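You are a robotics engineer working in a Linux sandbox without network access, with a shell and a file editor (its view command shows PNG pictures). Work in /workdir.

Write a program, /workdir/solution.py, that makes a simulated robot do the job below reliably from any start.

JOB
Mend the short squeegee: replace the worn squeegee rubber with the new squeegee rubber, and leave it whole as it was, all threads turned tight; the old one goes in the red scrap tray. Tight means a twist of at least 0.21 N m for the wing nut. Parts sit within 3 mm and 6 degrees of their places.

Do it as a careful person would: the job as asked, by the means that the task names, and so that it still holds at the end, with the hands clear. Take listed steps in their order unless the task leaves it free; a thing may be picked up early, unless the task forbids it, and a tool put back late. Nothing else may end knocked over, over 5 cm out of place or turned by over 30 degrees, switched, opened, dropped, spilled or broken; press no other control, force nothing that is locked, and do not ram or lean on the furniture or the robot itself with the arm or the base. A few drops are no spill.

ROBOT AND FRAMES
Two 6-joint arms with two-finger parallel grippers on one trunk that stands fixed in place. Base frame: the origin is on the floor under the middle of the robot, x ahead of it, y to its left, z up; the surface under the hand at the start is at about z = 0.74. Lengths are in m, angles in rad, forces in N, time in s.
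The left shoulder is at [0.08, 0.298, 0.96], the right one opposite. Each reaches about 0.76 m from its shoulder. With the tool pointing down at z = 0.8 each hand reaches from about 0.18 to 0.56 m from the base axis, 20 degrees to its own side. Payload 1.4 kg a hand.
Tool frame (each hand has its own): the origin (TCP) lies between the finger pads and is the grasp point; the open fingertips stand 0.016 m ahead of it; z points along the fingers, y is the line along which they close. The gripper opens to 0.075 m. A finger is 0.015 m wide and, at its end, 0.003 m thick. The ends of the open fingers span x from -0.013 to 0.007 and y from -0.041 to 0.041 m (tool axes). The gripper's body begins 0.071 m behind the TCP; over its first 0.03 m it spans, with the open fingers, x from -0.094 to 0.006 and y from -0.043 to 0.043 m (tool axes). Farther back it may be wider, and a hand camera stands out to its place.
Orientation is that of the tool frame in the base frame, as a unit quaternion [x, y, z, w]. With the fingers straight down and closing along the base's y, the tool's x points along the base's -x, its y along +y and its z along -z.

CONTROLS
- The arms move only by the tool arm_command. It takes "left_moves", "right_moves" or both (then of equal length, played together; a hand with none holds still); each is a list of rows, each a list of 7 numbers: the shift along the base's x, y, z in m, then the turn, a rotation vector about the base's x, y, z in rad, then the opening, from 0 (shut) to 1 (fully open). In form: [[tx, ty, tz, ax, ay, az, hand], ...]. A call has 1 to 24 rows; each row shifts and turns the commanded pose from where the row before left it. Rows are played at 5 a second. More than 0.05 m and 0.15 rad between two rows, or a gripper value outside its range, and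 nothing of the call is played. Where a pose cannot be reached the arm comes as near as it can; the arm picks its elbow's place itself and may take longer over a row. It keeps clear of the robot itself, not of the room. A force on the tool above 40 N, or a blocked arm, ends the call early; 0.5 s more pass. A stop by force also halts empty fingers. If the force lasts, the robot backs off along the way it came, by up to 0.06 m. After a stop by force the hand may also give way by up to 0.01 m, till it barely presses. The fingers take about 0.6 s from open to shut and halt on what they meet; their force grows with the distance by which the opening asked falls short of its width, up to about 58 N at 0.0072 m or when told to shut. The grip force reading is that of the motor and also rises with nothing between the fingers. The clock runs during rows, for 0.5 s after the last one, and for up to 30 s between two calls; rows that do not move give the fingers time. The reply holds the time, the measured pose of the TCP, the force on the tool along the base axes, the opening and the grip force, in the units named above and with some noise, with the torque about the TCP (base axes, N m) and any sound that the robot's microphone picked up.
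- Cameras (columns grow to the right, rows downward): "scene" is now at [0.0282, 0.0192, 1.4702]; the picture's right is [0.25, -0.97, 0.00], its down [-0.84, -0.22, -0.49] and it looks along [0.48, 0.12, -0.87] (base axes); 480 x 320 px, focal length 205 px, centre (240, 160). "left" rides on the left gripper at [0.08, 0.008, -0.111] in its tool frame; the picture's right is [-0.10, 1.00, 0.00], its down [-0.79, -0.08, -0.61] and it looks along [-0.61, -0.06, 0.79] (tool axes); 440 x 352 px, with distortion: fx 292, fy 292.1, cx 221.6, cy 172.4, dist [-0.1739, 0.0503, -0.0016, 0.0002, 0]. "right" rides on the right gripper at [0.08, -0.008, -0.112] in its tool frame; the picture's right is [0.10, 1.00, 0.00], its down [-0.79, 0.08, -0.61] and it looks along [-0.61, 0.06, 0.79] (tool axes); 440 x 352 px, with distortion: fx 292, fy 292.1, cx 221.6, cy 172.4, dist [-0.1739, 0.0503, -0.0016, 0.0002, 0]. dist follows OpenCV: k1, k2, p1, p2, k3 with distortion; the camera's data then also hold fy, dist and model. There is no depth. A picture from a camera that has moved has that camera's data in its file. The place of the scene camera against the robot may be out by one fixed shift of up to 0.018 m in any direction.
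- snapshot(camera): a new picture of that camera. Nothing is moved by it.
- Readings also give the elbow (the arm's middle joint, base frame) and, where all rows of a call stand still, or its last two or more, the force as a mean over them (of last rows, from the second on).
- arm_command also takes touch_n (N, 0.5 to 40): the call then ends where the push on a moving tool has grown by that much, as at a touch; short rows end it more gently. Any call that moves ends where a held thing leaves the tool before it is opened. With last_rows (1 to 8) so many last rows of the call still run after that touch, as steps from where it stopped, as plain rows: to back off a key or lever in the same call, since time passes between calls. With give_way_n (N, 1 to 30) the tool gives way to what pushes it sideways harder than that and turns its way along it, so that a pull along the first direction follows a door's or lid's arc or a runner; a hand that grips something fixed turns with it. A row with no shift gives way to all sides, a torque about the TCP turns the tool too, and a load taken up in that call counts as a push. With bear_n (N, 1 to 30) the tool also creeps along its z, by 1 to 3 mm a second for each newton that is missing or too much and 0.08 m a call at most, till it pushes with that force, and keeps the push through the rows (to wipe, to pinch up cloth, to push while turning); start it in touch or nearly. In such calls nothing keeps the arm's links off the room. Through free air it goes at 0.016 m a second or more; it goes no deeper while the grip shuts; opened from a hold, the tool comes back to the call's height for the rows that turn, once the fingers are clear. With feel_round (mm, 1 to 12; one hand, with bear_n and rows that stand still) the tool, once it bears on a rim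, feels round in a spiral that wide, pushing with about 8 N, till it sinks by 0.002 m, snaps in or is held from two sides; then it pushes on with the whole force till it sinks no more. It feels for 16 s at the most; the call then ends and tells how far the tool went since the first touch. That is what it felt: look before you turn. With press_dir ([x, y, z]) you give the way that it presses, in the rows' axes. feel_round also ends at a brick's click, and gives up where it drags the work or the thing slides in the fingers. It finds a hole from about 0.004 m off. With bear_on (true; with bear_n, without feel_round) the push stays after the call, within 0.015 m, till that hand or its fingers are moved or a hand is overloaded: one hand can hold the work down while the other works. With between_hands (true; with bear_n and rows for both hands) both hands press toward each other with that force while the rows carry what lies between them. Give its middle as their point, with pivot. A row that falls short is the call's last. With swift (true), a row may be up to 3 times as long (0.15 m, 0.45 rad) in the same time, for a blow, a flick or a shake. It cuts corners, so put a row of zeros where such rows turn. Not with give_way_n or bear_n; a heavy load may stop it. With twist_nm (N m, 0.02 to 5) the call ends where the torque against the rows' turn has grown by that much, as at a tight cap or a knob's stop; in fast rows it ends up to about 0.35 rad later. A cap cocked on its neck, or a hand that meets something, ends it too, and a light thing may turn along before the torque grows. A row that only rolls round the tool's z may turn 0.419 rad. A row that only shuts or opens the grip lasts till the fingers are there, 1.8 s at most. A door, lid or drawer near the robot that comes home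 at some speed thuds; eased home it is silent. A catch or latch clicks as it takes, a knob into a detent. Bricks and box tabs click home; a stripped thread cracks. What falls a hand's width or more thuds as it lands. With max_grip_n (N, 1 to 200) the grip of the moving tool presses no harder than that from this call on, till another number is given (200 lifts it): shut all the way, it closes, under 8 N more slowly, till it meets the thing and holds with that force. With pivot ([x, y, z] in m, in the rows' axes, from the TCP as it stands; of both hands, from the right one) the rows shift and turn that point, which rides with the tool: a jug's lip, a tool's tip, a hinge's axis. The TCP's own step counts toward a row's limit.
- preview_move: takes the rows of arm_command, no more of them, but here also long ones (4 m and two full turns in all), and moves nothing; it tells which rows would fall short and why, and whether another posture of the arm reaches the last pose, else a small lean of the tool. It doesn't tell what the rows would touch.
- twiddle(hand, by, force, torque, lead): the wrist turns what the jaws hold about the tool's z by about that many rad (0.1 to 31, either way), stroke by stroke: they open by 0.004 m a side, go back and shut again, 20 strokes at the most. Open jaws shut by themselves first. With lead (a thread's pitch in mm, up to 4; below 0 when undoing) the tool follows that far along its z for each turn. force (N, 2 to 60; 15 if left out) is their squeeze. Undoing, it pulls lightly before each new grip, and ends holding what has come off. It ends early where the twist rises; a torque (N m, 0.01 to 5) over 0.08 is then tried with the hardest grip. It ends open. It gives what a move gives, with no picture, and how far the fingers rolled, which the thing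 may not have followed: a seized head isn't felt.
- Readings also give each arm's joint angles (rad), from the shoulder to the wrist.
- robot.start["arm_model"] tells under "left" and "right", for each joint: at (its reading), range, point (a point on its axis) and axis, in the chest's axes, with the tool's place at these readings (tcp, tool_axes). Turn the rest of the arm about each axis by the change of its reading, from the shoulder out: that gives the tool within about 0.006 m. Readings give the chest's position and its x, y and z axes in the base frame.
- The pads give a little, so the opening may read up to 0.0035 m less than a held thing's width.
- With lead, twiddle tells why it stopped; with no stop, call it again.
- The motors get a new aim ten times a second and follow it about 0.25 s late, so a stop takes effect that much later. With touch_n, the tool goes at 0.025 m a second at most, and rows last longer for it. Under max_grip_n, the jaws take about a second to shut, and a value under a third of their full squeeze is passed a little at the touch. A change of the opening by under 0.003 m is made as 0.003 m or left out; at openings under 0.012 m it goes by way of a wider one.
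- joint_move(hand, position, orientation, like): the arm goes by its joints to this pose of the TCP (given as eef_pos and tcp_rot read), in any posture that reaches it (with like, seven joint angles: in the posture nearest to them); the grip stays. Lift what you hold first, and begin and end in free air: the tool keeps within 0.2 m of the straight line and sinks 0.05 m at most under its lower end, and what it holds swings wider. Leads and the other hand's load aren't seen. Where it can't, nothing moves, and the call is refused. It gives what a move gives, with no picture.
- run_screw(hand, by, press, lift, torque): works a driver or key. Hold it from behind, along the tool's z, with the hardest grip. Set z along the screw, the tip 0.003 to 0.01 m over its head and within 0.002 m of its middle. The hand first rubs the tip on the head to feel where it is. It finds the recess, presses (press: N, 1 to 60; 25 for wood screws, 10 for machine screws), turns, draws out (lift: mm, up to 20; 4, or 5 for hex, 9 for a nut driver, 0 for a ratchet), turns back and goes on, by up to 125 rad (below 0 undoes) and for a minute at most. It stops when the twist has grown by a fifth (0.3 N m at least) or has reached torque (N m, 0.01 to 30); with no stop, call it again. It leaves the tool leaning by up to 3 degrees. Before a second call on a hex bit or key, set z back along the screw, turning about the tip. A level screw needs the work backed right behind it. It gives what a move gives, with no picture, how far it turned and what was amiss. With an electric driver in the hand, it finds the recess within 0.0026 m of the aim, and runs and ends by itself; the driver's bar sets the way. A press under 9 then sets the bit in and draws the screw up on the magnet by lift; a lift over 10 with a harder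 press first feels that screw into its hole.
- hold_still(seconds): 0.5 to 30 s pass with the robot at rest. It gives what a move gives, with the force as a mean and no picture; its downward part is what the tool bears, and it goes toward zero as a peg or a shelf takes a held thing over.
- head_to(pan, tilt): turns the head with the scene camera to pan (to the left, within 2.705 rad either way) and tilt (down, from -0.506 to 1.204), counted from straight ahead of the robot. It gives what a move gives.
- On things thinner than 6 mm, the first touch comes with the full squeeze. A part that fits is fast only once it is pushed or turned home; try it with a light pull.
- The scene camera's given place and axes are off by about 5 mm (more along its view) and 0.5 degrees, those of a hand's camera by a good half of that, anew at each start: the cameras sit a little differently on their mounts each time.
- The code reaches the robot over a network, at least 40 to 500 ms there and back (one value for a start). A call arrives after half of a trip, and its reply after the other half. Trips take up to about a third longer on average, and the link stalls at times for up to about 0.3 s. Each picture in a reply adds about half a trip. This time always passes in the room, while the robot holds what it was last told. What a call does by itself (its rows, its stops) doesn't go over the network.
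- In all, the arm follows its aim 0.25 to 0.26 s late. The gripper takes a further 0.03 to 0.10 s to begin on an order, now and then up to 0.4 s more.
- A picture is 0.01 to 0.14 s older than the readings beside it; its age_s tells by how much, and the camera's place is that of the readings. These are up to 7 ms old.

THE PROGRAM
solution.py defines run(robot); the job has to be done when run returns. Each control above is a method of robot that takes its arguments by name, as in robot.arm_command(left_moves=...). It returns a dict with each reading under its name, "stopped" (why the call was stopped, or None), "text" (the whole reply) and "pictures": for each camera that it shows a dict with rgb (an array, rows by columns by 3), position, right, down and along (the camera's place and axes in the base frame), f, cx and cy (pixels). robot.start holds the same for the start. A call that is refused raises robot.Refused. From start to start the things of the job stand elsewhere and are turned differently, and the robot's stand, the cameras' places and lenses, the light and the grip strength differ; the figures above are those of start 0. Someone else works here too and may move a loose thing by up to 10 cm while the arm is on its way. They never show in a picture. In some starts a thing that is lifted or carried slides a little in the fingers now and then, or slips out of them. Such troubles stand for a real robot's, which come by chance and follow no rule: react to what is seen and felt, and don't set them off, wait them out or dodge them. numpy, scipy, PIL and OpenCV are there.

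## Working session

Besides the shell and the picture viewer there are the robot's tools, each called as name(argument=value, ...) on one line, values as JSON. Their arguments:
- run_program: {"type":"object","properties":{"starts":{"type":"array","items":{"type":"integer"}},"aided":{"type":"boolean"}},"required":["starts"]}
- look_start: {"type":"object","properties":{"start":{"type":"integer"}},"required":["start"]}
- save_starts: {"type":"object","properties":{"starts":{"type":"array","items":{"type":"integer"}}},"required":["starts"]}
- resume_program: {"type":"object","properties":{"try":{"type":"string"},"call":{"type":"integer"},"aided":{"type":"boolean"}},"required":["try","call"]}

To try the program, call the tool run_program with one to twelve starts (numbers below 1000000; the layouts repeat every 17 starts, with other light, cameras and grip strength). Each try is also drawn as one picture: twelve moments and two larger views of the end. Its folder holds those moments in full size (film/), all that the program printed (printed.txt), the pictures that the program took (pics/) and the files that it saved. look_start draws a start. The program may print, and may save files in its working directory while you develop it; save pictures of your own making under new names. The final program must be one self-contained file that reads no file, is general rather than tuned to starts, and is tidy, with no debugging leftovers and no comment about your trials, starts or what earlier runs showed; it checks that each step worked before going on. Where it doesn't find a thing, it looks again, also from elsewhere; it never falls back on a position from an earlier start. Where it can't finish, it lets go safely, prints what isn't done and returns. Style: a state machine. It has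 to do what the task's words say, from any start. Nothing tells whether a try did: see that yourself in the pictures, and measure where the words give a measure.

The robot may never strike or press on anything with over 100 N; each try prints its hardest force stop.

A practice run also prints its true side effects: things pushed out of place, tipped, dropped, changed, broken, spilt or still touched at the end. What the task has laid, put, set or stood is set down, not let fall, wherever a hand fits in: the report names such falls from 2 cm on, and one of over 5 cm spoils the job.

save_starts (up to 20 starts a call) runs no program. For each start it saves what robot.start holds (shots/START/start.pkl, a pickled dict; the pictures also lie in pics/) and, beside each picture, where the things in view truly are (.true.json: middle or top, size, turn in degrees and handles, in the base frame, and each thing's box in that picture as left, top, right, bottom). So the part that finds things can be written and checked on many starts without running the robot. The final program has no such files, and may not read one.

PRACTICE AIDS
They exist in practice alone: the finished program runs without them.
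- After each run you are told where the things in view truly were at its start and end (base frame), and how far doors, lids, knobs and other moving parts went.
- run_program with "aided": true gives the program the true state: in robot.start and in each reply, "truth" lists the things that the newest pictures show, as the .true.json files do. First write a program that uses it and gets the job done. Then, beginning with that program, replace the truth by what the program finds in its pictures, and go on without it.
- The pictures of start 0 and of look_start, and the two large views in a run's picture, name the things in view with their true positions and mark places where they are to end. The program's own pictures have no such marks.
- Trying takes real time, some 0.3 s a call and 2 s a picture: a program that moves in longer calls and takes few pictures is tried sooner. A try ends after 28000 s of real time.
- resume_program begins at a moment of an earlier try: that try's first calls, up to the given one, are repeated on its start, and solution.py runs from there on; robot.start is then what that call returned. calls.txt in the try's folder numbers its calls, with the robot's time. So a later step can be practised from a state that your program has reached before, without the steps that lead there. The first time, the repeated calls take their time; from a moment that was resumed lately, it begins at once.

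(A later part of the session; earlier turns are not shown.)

run_program(starts=[49,50,51,52,53,54,55,56,57,58,59,77])

```text
start 49: the program ran to its end; ended at 214 s after 145 calls; force stops 0; side effects: none; picture: runs/053_start49/film.png
truly, at the start (base frame, m): new squeegee rubber middle [0.469, 0.145, 0.761], turned -90.0 degrees; clamp bar middle [0.455, -0.09, 0.768], turned -90.0 degrees; wing nut middle [0.455, -0.045, 0.781], turned -90.0 degrees; wing nut middle [0.455, -0.135, 0.781], turned -90.0 degrees; worn squeegee rubber middle [0.443, -0.09, 0.759], turned -90.0 degrees; red scrap tray top [0.475, -0.33, 0.753], turned -90.0 degrees; squeegee work board middle [0.425, -0.09, 0.748], turned -90.0 degrees; squeegee holder middle [0.479, -0.09, 0.767], turned -90.0 degrees; red scrap tray middle [0.475, -0.33, 0.761], turned -90.0 degrees; squeegee leaflet middle [0.731, -0.008, 0.873], turned -82.0 degrees
truly, at the end (base frame, m): new squeegee rubber middle [0.469, 0.145, 0.761], turned -90.0 degrees; clamp bar middle [0.455, -0.09, 0.768], turned -90.0 degrees; wing nut middle [0.455, -0.045, 0.781], turned -90.0 degrees; wing nut middle [0.455, -0.135, 0.781], turned -90.0 degrees; worn squeegee rubber middle [0.443, -0.09, 0.759], turned -90.0 degrees; red scrap tray top [0.475, -0.33, 0.753], turned -90.0 degrees; red scrap tray middle [0.475, -0.33, 0.761], turned -90.0 degrees; printed yellow t-shirt middle [0.491, 0.52, 0.775], its own corners (two of the hem, then the upper outer ends) [[0.572, 0.515, 0.742], [0.496, 0.497, 0.741], [0.475, 0.618, 0.741], [0.552, 0.447, 0.743]], the middle of its top edge [0.399, 0.573, 0.742], 17% lying open; squeegee work board middle [0.425, -0.09, 0.748], turned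 -90.0 degrees; squeegee holder middle [0.479, -0.09, 0.767], turned -90.0 degrees
step: find the squeegee and the parts
failed: the right hand could not find its bearings
step: find the squeegee and the parts
failed: the right hand could not find its bearings
step: find the squeegee and the parts
failed: the right hand could not find its bearings
step: find the squeegee and the parts
failed: the right hand could not find its bearings
step: find the squeegee and the parts
failed: the right hand could not find its bearings
step: find the squeegee and the parts
failed: the right hand could not find its bearings
step: find the squeegee and the parts
failed: the right hand could not find its bearings
step: find the squeegee and the parts
failed: the right hand could not find its bearings
not done: find the squeegee and the parts; unscrew the wing nuts; take the wing nuts off; take the clamp bar off; put the worn rubber in the scrap tray; fit the new rubber; put the clamp bar back; put the wing nuts back; tighten the wing nuts; check that both wing nuts are tight; check the mended squeegee

start 50: the program ran to its end; ended at 1558 s after 919 calls; force stops 0; side effects: none; picture: runs/053_start50/film.png
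truly, at the start (base frame, m): new squeegee rubber middle [0.469, 0.195, 0.761], turned -90.0 degrees; clamp bar middle [0.455, -0.04, 0.768], turned -90.0 degrees; wing nut middle [0.455, 0.005, 0.781], turned -90.0 degrees; wing nut middle [0.455, -0.085, 0.781], turned -90.0 degrees; worn squeegee rubber middle [0.443, -0.04, 0.759], turned -90.0 degrees; red scrap tray top [0.475, -0.28, 0.753], turned -90.0 degrees; red scrap tray middle [0.475, -0.28, 0.761], turned -90.0 degrees; squeegee work board middle [0.425, -0.04, 0.748], turned -90.0 degrees; squeegee holder middle [0.479, -0.04, 0.767], turned -90.0 degrees; squeegee leaflet middle [0.744, -0.075, 0.873], turned -98.0 degrees
truly, at the end (base frame, m): new squeegee rubber middle [0.444, -0.039, 0.759], turned -90.0 degrees; clamp bar middle [0.456, -0.039, 0.768], turned -91.0 degrees; wing nut middle [0.455, 0.006, 0.781], turned 145.0 degrees; wing nut middle [0.455, -0.084, 0.781], turned -177.0 degrees; worn squeegee rubber middle [0.473, -0.283, 0.757], turned -89.0 degrees; red scrap tray top [0.475, -0.28, 0.753], turned -90.0 degrees; red scrap tray middle [0.475, -0.28, 0.761], turned -90.0 degrees; printed yellow t-shirt middle [0.491, 0.57, 0.775], its own corners (two of the hem, then the upper outer ends) [[0.572, 0.565, 0.742], [0.496, 0.547, 0.741], [0.475, 0.668, 0.741], [0.552, 0.497, 0.743]], the middle of its top edge [0.399, 0.623, 0.742], 17% lying open; squeegee work board middle [0.425, -0.04, 0.748], turned -90.0 degrees; squeegee holder middle [0.479, -0.04, 0.767], turned -90.0 degrees
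step: find the squeegee and the parts
step: unscrew the wing nuts
step: take the wing nuts off
step: unscrew the wing nuts
step: take the wing nuts off
step: take the clamp bar off
step: put the worn rubber in the scrap tray
step: fit the new rubber
step: put the clamp bar back
step: put the wing nuts back
step: tighten the wing nuts
the wing nut holds a twist of 0.44 N m
step: put the wing nuts back
step: tighten the wing nuts
the wing nut holds a twist of 0.42 N m
step: check that both wing nuts are tight
the wing nut holds a twist of 0.46 N m
the wing nut holds a twist of 0.56 N m
step: check the mended squeegee
done: the new rubber is clamped, both wing nuts are tight, and the worn rubber is in the scrap tray

start 51: the program ran to its end; ended at 1856 s after 920 calls; force stops 0; side effects: none; picture: runs/053_start51/film.png
truly, at the start (base frame, m): new squeegee rubber middle [0.419, 0.345, 0.761], turned -90.0 degrees; clamp bar middle [0.405, 0.11, 0.768], turned -90.0 degrees; wing nut middle [0.405, 0.155, 0.781], turned -90.0 degrees; wing nut middle [0.405, 0.065, 0.781], turned -90.0 degrees; worn squeegee rubber middle [0.393, 0.11, 0.759], turned -90.0 degrees; squeegee work board middle [0.375, 0.11, 0.748], turned -90.0 degrees; squeegee holder middle [0.429, 0.11, 0.767], turned -90.0 degrees; red scrap tray middle [0.425, -0.13, 0.761], turned -90.0 degrees; squeegee leaflet middle [0.679, 0.192, 0.873], turned -103.0 degrees
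truly, at the end (base frame, m): new squeegee rubber middle [0.394, 0.111, 0.759], turned -90.0 degrees; clamp bar middle [0.406, 0.11, 0.768], turned -91.0 degrees; wing nut middle [0.406, 0.155, 0.781], turned -43.0 degrees; wing nut middle [0.405, 0.065, 0.781], turned -53.0 degrees; worn squeegee rubber middle [0.425, -0.136, 0.757], turned -89.0 degrees; red scrap tray top [0.426, -0.13, 0.753], turned -90.0 degrees; squeegee work board middle [0.376, 0.11, 0.748], turned -90.0 degrees; red scrap tray middle [0.426, -0.13, 0.761], turned -90.0 degrees; squeegee holder middle [0.43, 0.11, 0.767], turned -90.0 degrees; printed yellow t-shirt middle [0.441, 0.72, 0.775], its own corners (two of the hem, then the upper outer ends) [[0.521, 0.716, 0.742], [0.446, 0.697, 0.741], [0.424, 0.818, 0.741], [0.501, 0.647, 0.743]], the middle of its top edge [0.349, 0.773, 0.742], 17% lying open
step: find the squeegee and the parts
step: unscrew the wing nuts
step: take the wing nuts off
step: unscrew the wing nuts
step: take the wing nuts off
step: take the clamp bar off
step: put the worn rubber in the scrap tray
step: fit the new rubber
step: put the clamp bar back
step: put the wing nuts back
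step: tighten the wing nuts
the wing nut holds a twist of 0.44 N m
step: put the wing nuts back
step: tighten the wing nuts
the wing nut holds a twist of 0.44 N m
step: check that both wing nuts are tight
the wing nut holds a twist of 0.45 N m
the wing nut holds a twist of 0.45 N m
step: check the mended squeegee
done: the new rubber is clamped, both wing nuts are tight, and the worn rubber is in the scrap tray

start 52: the program ran to its end; ended at 1487 s after 891 calls; force stops 0; side effects: none; picture: runs/053_start52/film.png
truly, at the start (base frame, m): new squeegee rubber middle [0.369, 0.295, 0.761], turned -90.0 degrees; clamp bar middle [0.355, 0.06, 0.768], turned -90.0 degrees; wing nut middle [0.355, 0.105, 0.781], turned -90.0 degrees; wing nut middle [0.355, 0.015, 0.781], turned -90.0 degrees; worn squeegee rubber middle [0.343, 0.06, 0.759], turned -90.0 degrees; red scrap tray top [0.375, -0.18, 0.753], turned -90.0 degrees; red scrap tray middle [0.375, -0.18, 0.761], turned -90.0 degrees; squeegee holder middle [0.379, 0.06, 0.767], turned -90.0 degrees; squeegee work board middle [0.325, 0.06, 0.748], turned -90.0 degrees; squeegee leaflet middle [0.632, 0.076, 0.873], turned -97.0 degrees
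truly, at the end (base frame, m): new squeegee rubber middle [0.344, 0.06, 0.759], turned -91.0 degrees; clamp bar middle [0.356, 0.061, 0.768], turned -90.0 degrees; wing nut middle [0.356, 0.105, 0.781], turned 121.0 degrees; wing nut middle [0.356, 0.015, 0.781], turned 115.0 degrees; worn squeegee rubber middle [0.375, -0.184, 0.757], turned -89.0 degrees; red scrap tray top [0.376, -0.18, 0.753], turned -90.0 degrees; red scrap tray middle [0.376, -0.18, 0.761], turned -90.0 degrees; squeegee work board middle [0.326, 0.06, 0.748], turned -90.0 degrees; squeegee holder middle [0.38, 0.06, 0.767], turned -90.0 degrees; printed yellow t-shirt middle [0.391, 0.67, 0.775], its own corners (two of the hem, then the upper outer ends) [[0.472, 0.665, 0.742], [0.396, 0.647, 0.741], [0.375, 0.768, 0.741], [0.452, 0.597, 0.743]], the middle of its top edge [0.299, 0.723, 0.742], 17% lying open
step: find the squeegee and the parts
step: unscrew the wing nuts
step: take the wing nuts off
step: unscrew the wing nuts
step: take the wing nuts off
step: take the clamp bar off
step: put the worn rubber in the scrap tray
step: fit the new rubber
step: put the clamp bar back
step: put the wing nuts back
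step: tighten the wing nuts
the wing nut holds a twist of 0.43 N m
step: put the wing nuts back
step: tighten the wing nuts
the wing nut holds a twist of 0.46 N m
step: check that both wing nuts are tight
the wing nut holds a twist of 0.44 N m
the wing nut holds a twist of 0.50 N m
step: check the mended squeegee
done: the new rubber is clamped, both wing nuts are tight, and the worn rubber is in the scrap tray

start 53: the program ran to its end; ended at 1578 s after 897 calls; force stops 0; side effects: none; picture: runs/053_start53/film.png
truly, at the start (base frame, m): new squeegee rubber middle [0.419, 0.345, 0.761], turned -90.0 degrees; clamp bar middle [0.405, 0.11, 0.768], turned -90.0 degrees; wing nut middle [0.405, 0.155, 0.781], turned -90.0 degrees; wing nut middle [0.405, 0.065, 0.781], turned -90.0 degrees; worn squeegee rubber middle [0.393, 0.11, 0.759], turned -90.0 degrees; red scrap tray top [0.425, -0.13, 0.753], turned -90.0 degrees; squeegee work board middle [0.375, 0.11, 0.748], turned -90.0 degrees; red scrap tray middle [0.425, -0.13, 0.761], turned -90.0 degrees; squeegee holder middle [0.429, 0.11, 0.767], turned -90.0 degrees; squeegee leaflet middle [0.668, 0.117, 0.873], turned -92.0 degrees
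truly, at the end (base frame, m): new squeegee rubber middle [0.394, 0.11, 0.759], turned -90.0 degrees; clamp bar middle [0.406, 0.11, 0.768], turned -90.0 degrees; wing nut middle [0.406, 0.155, 0.781], turned 134.0 degrees; wing nut middle [0.405, 0.065, 0.781], turned 124.0 degrees; worn squeegee rubber middle [0.425, -0.132, 0.757], turned -89.0 degrees; red scrap tray top [0.426, -0.13, 0.753], turned -90.0 degrees; squeegee work board middle [0.376, 0.11, 0.748], turned -90.0 degrees; red scrap tray middle [0.426, -0.13, 0.761], turned -90.0 degrees; squeegee holder middle [0.43, 0.11, 0.767], turned -90.0 degrees; printed yellow t-shirt middle [0.441, 0.72, 0.775], its own corners (two of the hem, then the upper outer ends) [[0.522, 0.715, 0.742], [0.446, 0.697, 0.741], [0.425, 0.818, 0.741], [0.502, 0.647, 0.743]], the middle of its top edge [0.349, 0.773, 0.742], 17% lying open
step: find the squeegee and the parts
step: unscrew the wing nuts
step: take the wing nuts off
step: unscrew the wing nuts
step: take the wing nuts off
step: take the clamp bar off
step: put the worn rubber in the scrap tray
step: fit the new rubber
step: put the clamp bar back
step: put the wing nuts back
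step: tighten the wing nuts
the wing nut holds a twist of 0.44 N m
step: put the wing nuts back
step: tighten the wing nuts
the wing nut holds a twist of 0.42 N m
step: check that both wing nuts are tight
the wing nut holds a twist of 0.45 N m
the wing nut holds a twist of 0.48 N m
step: check the mended squeegee
done: the new rubber is clamped, both wing nuts are tight, and the worn rubber is in the scrap tray

start 54: the program ran to its end; ended at 1385 s after 909 calls; force stops 0; side effects: none; picture: runs/053_start54/film.png
truly, at the start (base frame, m): new squeegee rubber middle [0.469, 0.245, 0.761], turned -90.0 degrees; clamp bar middle [0.455, 0.01, 0.768], turned -90.0 degrees; wing nut middle [0.455, 0.055, 0.781], turned -90.0 degrees; wing nut middle [0.455, -0.035, 0.781], turned -90.0 degrees; worn squeegee rubber middle [0.443, 0.01, 0.759], turned -90.0 degrees; red scrap tray top [0.475, -0.23, 0.753], turned -90.0 degrees; red scrap tray middle [0.475, -0.23, 0.761], turned -90.0 degrees; squeegee work board middle [0.425, 0.01, 0.748], turned -90.0 degrees; squeegee holder middle [0.479, 0.01, 0.767], turned -90.0 degrees
truly, at the end (base frame, m): new squeegee rubber middle [0.443, 0.011, 0.759], turned -90.0 degrees; clamp bar middle [0.455, 0.011, 0.768], turned -90.0 degrees; wing nut middle [0.456, 0.056, 0.781], turned -167.0 degrees; wing nut middle [0.455, -0.034, 0.781], turned -68.0 degrees; worn squeegee rubber middle [0.474, -0.234, 0.757], turned -89.0 degrees; red scrap tray top [0.475, -0.23, 0.753], turned -90.0 degrees; red scrap tray middle [0.475, -0.23, 0.761], turned -90.0 degrees; printed yellow t-shirt middle [0.491, 0.62, 0.775], its own corners (two of the hem, then the upper outer ends) [[0.572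, 0.615, 0.742], [0.496, 0.597, 0.741], [0.475, 0.718, 0.741], [0.552, 0.547, 0.743]], the middle of its top edge [0.399, 0.673, 0.742], 17% lying open; squeegee work board middle [0.425, 0.01, 0.748], turned -90.0 degrees
step: find the squeegee and the parts
step: unscrew the wing nuts
step: take the wing nuts off
step: unscrew the wing nuts
step: take the wing nuts off
step: take the clamp bar off
step: put the worn rubber in the scrap tray
step: fit the new rubber
step: put the clamp bar back
step: put the wing nuts back
step: tighten the wing nuts
the wing nut holds a twist of 0.44 N m
step: put the wing nuts back
step: tighten the wing nuts
the wing nut holds a twist of 0.46 N m
step: check that both wing nuts are tight
the wing nut holds a twist of 0.48 N m
the wing nut holds a twist of 0.48 N m
step: check the mended squeegee
done: the new rubber is clamped, both wing nuts are tight, and the worn rubber is in the scrap tray

start 55: the program ran to its end; ended at 1598 s after 908 calls; force stops 0; side effects: none; picture: runs/053_start55/film.png
truly, at the start (base frame, m): new squeegee rubber middle [0.369, 0.295, 0.761], turned -90.0 degrees; clamp bar middle [0.355, 0.06, 0.768], turned -90.0 degrees; wing nut middle [0.355, 0.105, 0.781], turned -90.0 degrees; wing nut middle [0.355, 0.015, 0.781], turned -90.0 degrees; worn squeegee rubber middle [0.343, 0.06, 0.759], turned -90.0 degrees; red scrap tray top [0.375, -0.18, 0.753], turned -90.0 degrees; squeegee holder middle [0.379, 0.06, 0.767], turned -90.0 degrees; squeegee work board middle [0.325, 0.06, 0.748], turned -90.0 degrees; red scrap tray middle [0.375, -0.18, 0.761], turned -90.0 degrees; squeegee leaflet middle [0.652, 0.143, 0.873], turned -82.0 degrees
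truly, at the end (base frame, m): new squeegee rubber middle [0.344, 0.061, 0.759], turned -90.0 degrees; clamp bar middle [0.355, 0.061, 0.768], turned -90.0 degrees; wing nut middle [0.356, 0.106, 0.781], turned 120.0 degrees; wing nut middle [0.356, 0.016, 0.781], turned 111.0 degrees; worn squeegee rubber middle [0.374, -0.184, 0.757], turned -89.0 degrees; red scrap tray top [0.376, -0.18, 0.753], turned -90.0 degrees; red scrap tray middle [0.376, -0.18, 0.761], turned -90.0 degrees; squeegee work board middle [0.326, 0.06, 0.748], turned -90.0 degrees; squeegee holder middle [0.38, 0.06, 0.767], turned -90.0 degrees; printed yellow t-shirt middle [0.391, 0.67, 0.775], its own corners (two of the hem, then the upper outer ends) [[0.471, 0.666, 0.742], [0.396, 0.647, 0.741], [0.374, 0.768, 0.741], [0.452, 0.597, 0.743]], the middle of its top edge [0.299, 0.723, 0.742], 17% lying open
step: find the squeegee and the parts
step: unscrew the wing nuts
step: take the wing nuts off
step: unscrew the wing nuts
step: take the wing nuts off
step: take the clamp bar off
step: put the worn rubber in the scrap tray
step: fit the new rubber
step: put the clamp bar back
step: put the wing nuts back
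step: tighten the wing nuts
the wing nut holds a twist of 0.43 N m
step: put the wing nuts back
step: tighten the wing nuts
the wing nut holds a twist of 0.45 N m
step: check that both wing nuts are tight
the wing nut holds a twist of 0.45 N m
the wing nut holds a twist of 0.47 N m
step: check the mended squeegee
done: the new rubber is clamped, both wing nuts are tight, and the worn rubber is in the scrap tray

start 56: the program ran to its end; ended at 1068 s after 598 calls; force stops 0; side effects: none; picture: runs/053_start56/film.png
truly, at the start (base frame, m): new squeegee rubber middle [0.469, 0.145, 0.761], turned -90.0 degrees; clamp bar middle [0.455, -0.09, 0.768], turned -90.0 degrees; wing nut middle [0.455, -0.045, 0.781], turned -90.0 degrees; wing nut middle [0.455, -0.135, 0.781], turned -90.0 degrees; worn squeegee rubber middle [0.444, -0.09, 0.759], turned -90.0 degrees; red scrap tray top [0.475, -0.33, 0.753], turned -90.0 degrees; red scrap tray middle [0.475, -0.33, 0.761], turned -90.0 degrees; squeegee work board middle [0.425, -0.09, 0.748], turned -90.0 degrees; squeegee holder middle [0.479, -0.09, 0.767], turned -90.0 degrees
truly, at the end (base frame, m): new squeegee rubber middle [0.47, 0.145, 0.761], turned -90.0 degrees; clamp bar middle [0.375, -0.09, 0.753], turned -90.0 degrees; wing nut middle [0.325, -0.031, 0.758], turned 49.0 degrees; wing nut middle [0.325, -0.15, 0.758], turned 34.0 degrees; worn squeegee rubber middle [0.411, -0.208, 0.771], turned -91.0 degrees; red scrap tray top [0.476, -0.33, 0.753], turned -90.0 degrees; red scrap tray middle [0.476, -0.33, 0.761], turned -90.0 degrees; printed yellow t-shirt middle [0.491, 0.52, 0.775], its own corners (two of the hem, then the upper outer ends)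 [[0.572, 0.516, 0.742], [0.496, 0.498, 0.741], [0.474, 0.619, 0.741], [0.552, 0.447, 0.743]], the middle of its top edge [0.399, 0.573, 0.742], 17% lying open; squeegee work board middle [0.425, -0.09, 0.748], turned -90.0 degrees; squeegee holder middle [0.479, -0.09, 0.767], turned -90.0 degrees
step: find the squeegee and the parts
step: unscrew the wing nuts
step: take the wing nuts off
step: unscrew the wing nuts
step: take the wing nuts off
step: take the clamp bar off
step: put the worn rubber in the scrap tray
failed: the worn rubber slipped out of the fingers
step: put the worn rubber in the scrap tray
failed: something bars the fingers' way to the worn rubber
step: put the worn rubber in the scrap tray
failed: the grip missed the worn rubber
step: put the worn rubber in the scrap tray
failed: the worn rubber could not be taken
step: put the worn rubber in the scrap tray
failed: the worn rubber could not be taken
step: put the worn rubber in the scrap tray
failed: the worn rubber could not be taken
step: put the worn rubber in the scrap tray
failed: the worn rubber could not be taken
step: put the worn rubber in the scrap tray
failed: the worn rubber could not be taken
not done: put the worn rubber in the scrap tray; fit the new rubber; put the clamp bar back; put the wing nuts back; tighten the wing nuts; check that both wing nuts are tight; check the mended squeegee

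start 57: the program ran to its end; ended at 1400 s after 910 calls; force stops 0; side effects: none; picture: runs/053_start57/film.png
truly, at the start (base frame, m): new squeegee rubber middle [0.469, 0.295, 0.761], turned -90.0 degrees; clamp bar middle [0.455, 0.06, 0.768], turned -90.0 degrees; wing nut middle [0.455, 0.015, 0.781], turned -90.0 degrees; worn squeegee rubber middle [0.443, 0.06, 0.759], turned -90.0 degrees; red scrap tray top [0.475, -0.18, 0.753], turned -90.0 degrees; squeegee work board middle [0.425, 0.06, 0.748], turned -90.0 degrees; squeegee holder middle [0.479, 0.06, 0.767], turned -90.0 degrees; red scrap tray middle [0.475, -0.18, 0.761], turned -90.0 degrees
truly, at the end (base frame, m): new squeegee rubber middle [0.443, 0.061, 0.759], turned -91.0 degrees; clamp bar middle [0.455, 0.061, 0.768], turned -91.0 degrees; wing nut middle [0.455, 0.106, 0.781], turned 141.0 degrees; wing nut middle [0.455, 0.016, 0.781], turned 129.0 degrees; worn squeegee rubber middle [0.475, -0.183, 0.757], turned -89.0 degrees; red scrap tray top [0.475, -0.18, 0.753], turned -90.0 degrees; red scrap tray middle [0.475, -0.18, 0.761], turned -90.0 degrees; squeegee work board middle [0.425, 0.06, 0.748], turned -90.0 degrees; squeegee holder middle [0.479, 0.06, 0.767], turned -90.0 degrees; printed yellow t-shirt middle [0.491, 0.67, 0.775], its own corners (two of the hem, then the upper outer ends) [[0.571, 0.666, 0.742], [0.496, 0.648, 0.741], [0.474, 0.769, 0.741], [0.552, 0.597, 0.743]], the middle of its top edge [0.399, 0.723, 0.742], 17% lying open
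step: find the squeegee and the parts
step: unscrew the wing nuts
step: take the wing nuts off
step: unscrew the wing nuts
step: take the wing nuts off
step: take the clamp bar off
step: put the worn rubber in the scrap tray
step: fit the new rubber
step: put the clamp bar back
step: put the wing nuts back
step: tighten the wing nuts
the wing nut holds a twist of 0.44 N m
step: put the wing nuts back
step: tighten the wing nuts
the wing nut holds a twist of 0.44 N m
step: check that both wing nuts are tight
the wing nut holds a twist of 0.48 N m
the wing nut holds a twist of 0.45 N m
step: check the mended squeegee
done: the new rubber is clamped, both wing nuts are tight, and the worn rubber is in the scrap tray

start 58: the program ran to its end; ended at 1413 s after 931 calls; force stops 0; side effects: none; picture: runs/053_start58/film.png
truly, at the start (base frame, m): new squeegee rubber middle [0.469, 0.245, 0.761], turned -90.0 degrees; clamp bar middle [0.455, 0.01, 0.768], turned -90.0 degrees; wing nut middle [0.455, 0.055, 0.781], turned -90.0 degrees; wing nut middle [0.455, -0.035, 0.781], turned -90.0 degrees; worn squeegee rubber middle [0.443, 0.01, 0.759], turned -90.0 degrees; red scrap tray top [0.475, -0.23, 0.753], turned -90.0 degrees; squeegee work board middle [0.425, 0.01, 0.748], turned -90.0 degrees; squeegee holder middle [0.479, 0.01, 0.767], turned -90.0 degrees; red scrap tray middle [0.475, -0.23, 0.761], turned -90.0 degrees
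truly, at the end (base frame, m): new squeegee rubber middle [0.444, 0.011, 0.759], turned -90.0 degrees; clamp bar middle [0.456, 0.01, 0.768], turned -90.0 degrees; wing nut middle [0.456, 0.055, 0.781], turned 136.0 degrees; wing nut middle [0.455, -0.035, 0.781], turned 116.0 degrees; worn squeegee rubber middle [0.475, -0.233, 0.757], turned -89.0 degrees; red scrap tray top [0.476, -0.23, 0.753], turned -90.0 degrees; red scrap tray middle [0.476, -0.23, 0.761], turned -90.0 degrees; printed yellow t-shirt middle [0.491, 0.62, 0.775], its own corners (two of the hem, then the upper outer ends) [[0.571, 0.616, 0.742], [0.496, 0.598, 0.741], [0.474, 0.719, 0.741], [0.552, 0.547, 0.743]], the middle of its top edge [0.399, 0.673, 0.742], 17% lying open; squeegee work board middle [0.425, 0.01, 0.748], turned -90.0 degrees
step: find the squeegee and the parts
step: unscrew the wing nuts
step: take the wing nuts off
step: unscrew the wing nuts
step: take the wing nuts off
step: take the clamp bar off
step: put the worn rubber in the scrap tray
step: fit the new rubber
step: put the clamp bar back
step: put the wing nuts back
step: tighten the wing nuts
the wing nut holds a twist of 0.45 N m
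step: put the wing nuts back
step: tighten the wing nuts
the wing nut holds a twist of 0.42 N m
step: check that both wing nuts are tight
the wing nut holds a twist of 0.46 N m
the wing nut holds a twist of 0.46 N m
step: check the mended squeegee
done: the new rubber is clamped, both wing nuts are tight, and the worn rubber is in the scrap tray

start 59: the program ran to its end; ended at 1548 s after 962 calls; force stops 0; side effects: none; picture: runs/053_start59/film.png
truly, at the start (base frame, m): new squeegee rubber middle [0.369, 0.295, 0.761], turned -90.0 degrees; clamp bar middle [0.355, 0.06, 0.768], turned -90.0 degrees; wing nut middle [0.355, 0.105, 0.781], turned -90.0 degrees; wing nut middle [0.355, 0.015, 0.781], turned -90.0 degrees; worn squeegee rubber middle [0.343, 0.06, 0.759], turned -90.0 degrees; red scrap tray top [0.375, -0.18, 0.753], turned -90.0 degrees; squeegee holder middle [0.379, 0.06, 0.767], turned -90.0 degrees; squeegee work board middle [0.325, 0.06, 0.748], turned -90.0 degrees; red scrap tray middle [0.375, -0.18, 0.761], turned -90.0 degrees; squeegee leaflet middle [0.649, 0.106, 0.873], turned -97.0 degrees
truly, at the end (base frame, m): new squeegee rubber middle [0.345, 0.061, 0.759], turned -90.0 degrees; clamp bar middle [0.357, 0.062, 0.768], turned -90.0 degrees; wing nut middle [0.356, 0.106, 0.781], turned 138.0 degrees; wing nut middle [0.356, 0.016, 0.781], turned 109.0 degrees; worn squeegee rubber middle [0.376, -0.182, 0.757], turned -89.0 degrees; red scrap tray top [0.376, -0.18, 0.753], turned -90.0 degrees; red scrap tray middle [0.376, -0.18, 0.761], turned -90.0 degrees; squeegee work board middle [0.326, 0.06, 0.748], turned -90.0 degrees; squeegee holder middle [0.38, 0.061, 0.767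], turned -90.0 degrees; printed yellow t-shirt middle [0.391, 0.67, 0.775], its own corners (two of the hem, then the upper outer ends) [[0.471, 0.666, 0.742], [0.396, 0.647, 0.741], [0.374, 0.768, 0.741], [0.452, 0.597, 0.743]], the middle of its top edge [0.299, 0.723, 0.742], 17% lying open
step: find the squeegee and the parts
step: unscrew the wing nuts
step: take the wing nuts off
step: unscrew the wing nuts
step: take the wing nuts off
step: take the clamp bar off
step: put the worn rubber in the scrap tray
step: fit the new rubber
step: put the clamp bar back
step: put the wing nuts back
step: tighten the wing nuts
the wing nut holds a twist of 0.42 N m
step: put the wing nuts back
step: tighten the wing nuts
the wing nut holds a twist of 0.43 N m
step: check that both wing nuts are tight
the wing nut holds a twist of 0.43 N m
the wing nut holds a twist of 0.43 N m
step: check the mended squeegee
done: the new rubber is clamped, both wing nuts are tight, and the worn rubber is in the scrap tray

start 77: the program ran to its end; ended at 654 s after 371 calls; force stops 0; side effects: none; picture: runs/053_start77/film.png
truly, at the start (base frame, m): new squeegee rubber middle [0.519, 0.295, 0.761], turned -90.0 degrees; clamp bar middle [0.505, 0.06, 0.768], turned -90.0 degrees; wing nut middle [0.505, 0.105, 0.781], turned -90.0 degrees; wing nut middle [0.505, 0.015, 0.781], turned -90.0 degrees; worn squeegee rubber middle [0.493, 0.06, 0.759], turned -90.0 degrees; red scrap tray top [0.525, -0.18, 0.753], turned -90.0 degrees; red scrap tray middle [0.525, -0.18, 0.761], turned -90.0 degrees; squeegee work board middle [0.475, 0.06, 0.748], turned -90.0 degrees; squeegee holder middle [0.529, 0.06, 0.767], turned -90.0 degrees
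truly, at the end (base frame, m): new squeegee rubber middle [0.52, 0.295, 0.761], turned -90.0 degrees; clamp bar middle [0.426, 0.061, 0.753], turned -90.0 degrees; wing nut middle [0.376, 0.12, 0.758], turned -30.0 degrees; wing nut middle [0.377, 0.001, 0.758], turned -143.0 degrees; worn squeegee rubber middle [0.493, 0.06, 0.759], turned -90.0 degrees; red scrap tray top [0.525, -0.18, 0.753], turned -90.0 degrees; red scrap tray middle [0.525, -0.18, 0.761], turned -90.0 degrees; squeegee work board middle [0.475, 0.06, 0.748], turned -90.0 degrees
step: find the squeegee and the parts
step: unscrew the wing nuts
step: take the wing nuts off
step: unscrew the wing nuts
step: take the wing nuts off
step: take the clamp bar off
step: put the worn rubber in the scrap tray
failed: the worn rubber is out of reach
step: put the worn rubber in the scrap tray
failed: the worn rubber is out of reach
step: put the worn rubber in the scrap tray
failed: the worn rubber is out of reach
step: put the worn rubber in the scrap tray
failed: the worn rubber is out of reach
step: put the worn rubber in the scrap tray
failed: the worn rubber is out of reach
step: put the worn rubber in the scrap tray
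failed: the worn rubber is out of reach
step: put the worn rubber in the scrap tray
failed: the worn rubber is out of reach
step: put the worn rubber in the scrap tray
failed: the worn rubber is out of reach
not done: put the worn rubber in the scrap tray; fit the new rubber; put the clamp bar back; put the wing nuts back; tighten the wing nuts; check that both wing nuts are tight; check the mended squeegee
```

View /workdir/runs/053_start49/film.png

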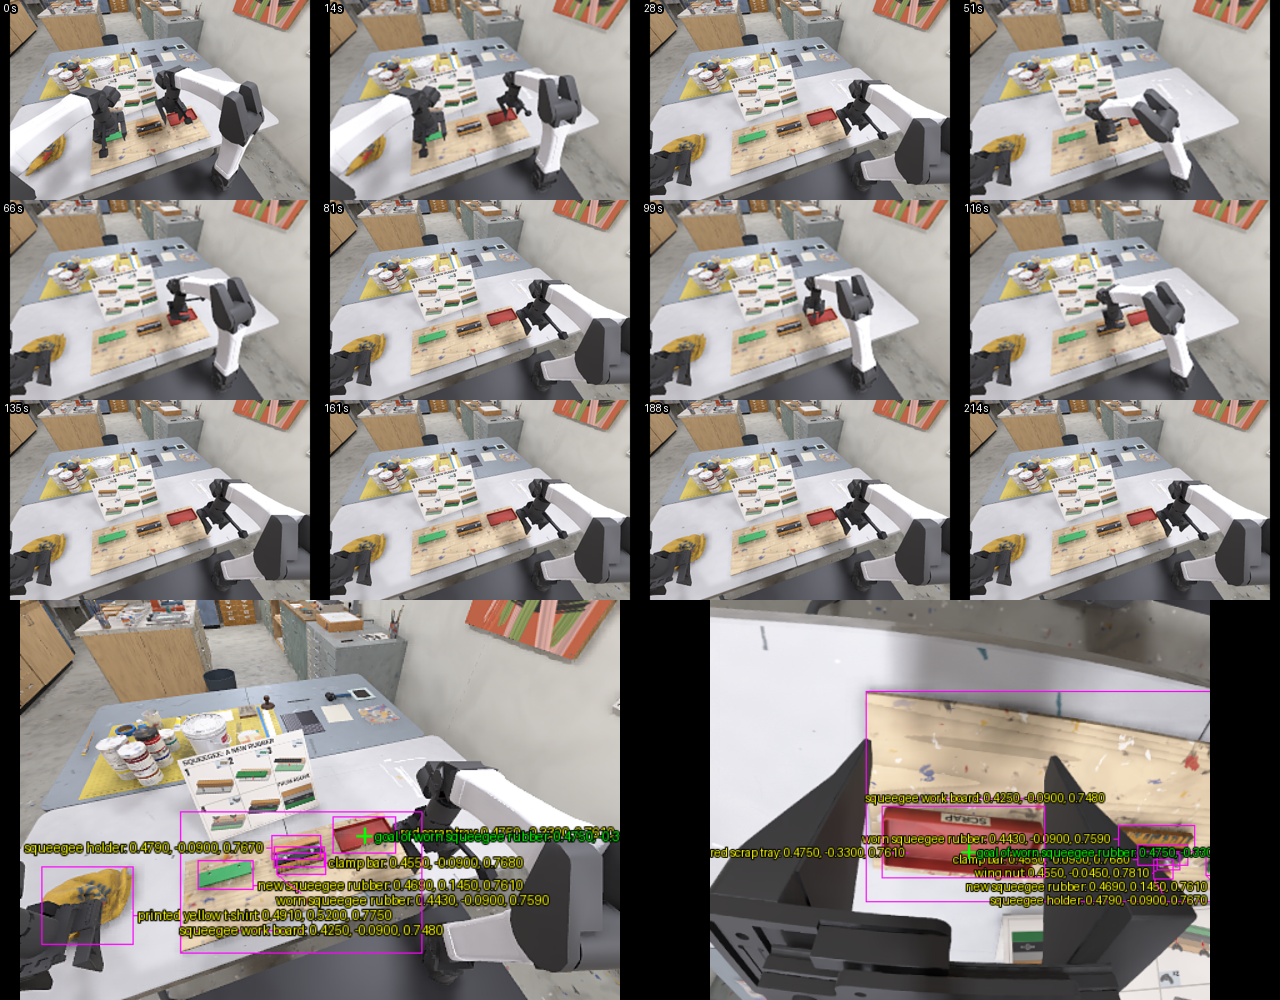

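```bash
cd /workdir; ls runs/053_start49/pics | head -50; head -40 runs/053_start49/calls.txt | cut -c1-160; cat devlib.py
```

```text
000_left.json
000_left.png
000_right.json
000_right.png
000_scene.json
000_scene.png
001_scene.json
001_scene.png
003_right.json
003_right.png
005_right.json
005_right.png
008_right.json
008_right.png
010_right.json
010_right.png
013_right.json
013_right.png
015_right.json
015_right.png
017_right.json
017_right.png
020_right.json
020_right.png
024_scene.json
024_scene.png
026_right.json
026_right.png
029_right.json
029_right.png
031_right.json
031_right.png
034_right.json
034_right.png
036_right.json
036_right.png
039_right.json
039_right.png
041_right.json
041_right.png
044_right.json
044_right.png
046_scene.json
046_scene.png
048_right.json
048_right.png
051_right.json
051_right.png
053_right.json
053_right.png
1 0.1 s snapshot
2 1.9 s arm_command
3 2.1 s snapshot
4 4.3 s arm_command
5 4.5 s snapshot
6 7.5 s arm_command
7 7.7 s snapshot
8 10.3 s arm_command
9 10.5 s snapshot
10 14.0 s arm_command
11 14.2 s snapshot
12 16.3 s arm_command
13 16.5 s snapshot
14 18.5 s arm_command
15 18.7 s snapshot
16 22.5 s arm_command
17 22.7 s snapshot
18 25.3 s arm_command
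19 27.6 s arm_command
20 27.8 s snapshot
21 30.7 s arm_command
22 30.9 s snapshot
23 33.0 s arm_command
24 33.2 s snapshot
25 36.2 s arm_command
26 36.4 s snapshot
27 39.2 s arm_command
28 39.3 s snapshot
29 43.0 s arm_command
30 43.1 s snapshot
31 45.2 s arm_command
32 45.4 s snapshot
33 47.4 s arm_command
34 47.5 s snapshot
35 51.3 s arm_command
36 51.5 s snapshot
37 54.3 s arm_command
38 54.5 s snapshot
39 57.4 s arm_command
40 57.6 s snapshot
import sys, pickle, time, traceback, builtins, os, glob
sys.path.insert(0,'/workdir')
import numpy as np
np.set_printoptions(suppress=True,linewidth=170,precision=2)
import core
from core import *
_f=open('dev.txt','w')
SPY=[None]
def log(*a,end='\n'):
    _f.write((f'[{SPY[0].n}] ' if SPY[0] and log.fresh else '')+' '.join(str(x) for x in a)+end); _f.flush(); log.fresh=end=='\n'
log.fresh=True
core.print=log
class Spy:
    def __init__(s,robot): s._r=robot; s.start=robot.start; s.Refused=robot.Refused; s.n=0; s.truth=None; s.clock=0; SPY[0]=s; s.pics=0
    def __getattr__(s,name):
        f=getattr(s._r,name)
        def g(**kw):
            r=f(**kw); s.n+=1
            if r.get('truth'): s.truth=r['truth']
            if r.get('pictures'): s.pics+=1
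            s.clock=r.get('clock',s.clock)
            if r.get('stopped'): log('STOP',r['stopped'],r['text'][:200].replace('\n',' '))
            for k in r:
                if 'sound' in k or 'heard' in k: log('SOUND',r[k])
            return r
        return g
U=np.repeat([1e3,1/DEG],3)
def PP(T): return np.r_[T[:3,3]*1e3,turn_of(T[:3,:3])/DEG]
def things(robot,*names):
    return [(t['name'][:9],[round(x*1000) for x in t['centre']],round(t['yaw']),t['tilt']) for t in (robot.truth or []) if 'centre' in t and any(n in t['name'] for n in names)]
def attach(job,robot):
    job.robot=robot
    for h in job.hands: h.robot=robot
def slim(v):
    import copy
    v=copy.copy(v); v.log=v.warmth=v.greenness=v.lightness=v.tensor=None; return v
def fat(v):
    v.log = np.log(v.rgb.astype(np.float32) + 8); soft = cv2.GaussianBlur(v.log, (0, 0), 0.8)
    v.warmth = soft[..., 0] - soft[..., 2]; v.greenness = soft[..., 1] - (soft[..., 0] + soft[..., 2]) / 2; v.lightness = soft.mean(2); return v
def save(job,name):
    r=job.robot; job.calls=r.n; attach(job,None)
    views=job.board.views; sights=[h.sights for h in job.hands]
    if len(glob.glob('s_*.pkl')): 
        job.board.views=[]
        for h in job.hands: h.sights=[]
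    pickle.dump(job,open(name,'wb')); attach(job,r); job.board.views=views
    for h,s in zip(job.hands,sights): h.sights=s
def load(path,robot):
    job=pickle.load(open(path,'rb')); attach(job,robot); robot.n=job.calls; return job
VIEWS=[]
_look=Cell.look
def look(self,hand):
    v=_look(self,hand); VIEWS.append((self.robot.n,getattr(self,'state',''),hand.side,slim(v)))
    log('   look',hand.side[0],'' if v.sure else 'UNSURE',v.tool[:3,3]*1e3,'miss',hand.miss()*U,'F',hand.force,'w',hand.width,things(self.robot,*WATCH.get(self.state,('nut',))) if self.robot.truth else '')
    return v
WATCH={'remove_bar':('bar','holder'),'scrap_old':('worn','holder','tray'),'fit_new':('new','holder'),'fit_bar':('bar','new','holder')}
Cell.look=look
_swing=Handling.swing
SPYSWING=[False]
def swing(self,hand,nut,angle,**o):
    why=_swing(self,hand,nut,angle,**o)
    if SPYSWING[0] and abs(angle)>1:
        self.robot.snapshot(camera=hand.side); log(things(self.robot,'holder'),end=' ')
    return why
Handling.swing=swing
def told(cls,name,fmt):
    f=getattr(cls,name)
    def g(self,*a,**k):
        r=f(self,*a,**k); log('  ',name,fmt(self,r,*a)); return r
    setattr(cls,name,g)
told(Slab,'follow',lambda s,r,*a:(s.name,r,PP(s.T).round(1).tolist()))
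told(Slab,'spot',lambda s,r,*a:(s.name,r,PP(s.T).round(1).tolist()))
told(Tray,'spot',lambda s,r,*a:(s.name,r,PP(s.T).round(1).tolist()))
told(Nut,'spot',lambda s,r,*a:(s.end,r,PP(s.T).round(1).tolist()))
told(Nut,'follow',lambda s,r,*a:(s.end,r))
told(Holder,'spot',lambda s,r,*a:(r,PP(s.T).round(1).tolist()))
told(Handling,'gauge',lambda s,r,h,n:(round(r,2),PP(n.T).round(1).tolist()))
told(Handling,'slide_home',lambda s,r,*a:round(r*1e3,1))
told(Handling,'press_down',lambda s,r,*a:'')
def drive(robot,path=None,until=None,patch=None):
    robot=Spy(robot); t=time.time()
    try:
        job=load(path,robot) if path else Job(robot)
        if patch: patch(job)
        while job.state in job.STEPS and job.state!=until and job.tries[job.state,job.nut.end]<job.TRIES:
            log('=== STATE',job.state,job.nut.end,'clock',robot.clock,'pics',robot.pics,'real %.0f'%(time.time()-t))
            job.step()
            save(job,f's_{robot.n}.pkl')
        if job.state!=until: job.finish()
        log('=== END',job.state,'clock',robot.clock,'pics',robot.pics,'real %.0f'%(time.time()-t),{k:v for k,v in job.tries.items() if v>1})
        print(job.state,{k:v for k,v in job.tries.items() if v>1})
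    except Exception: log(traceback.format_exc()); print('EXC')
    pickle.dump(VIEWS,open('views.pkl','wb'))
```

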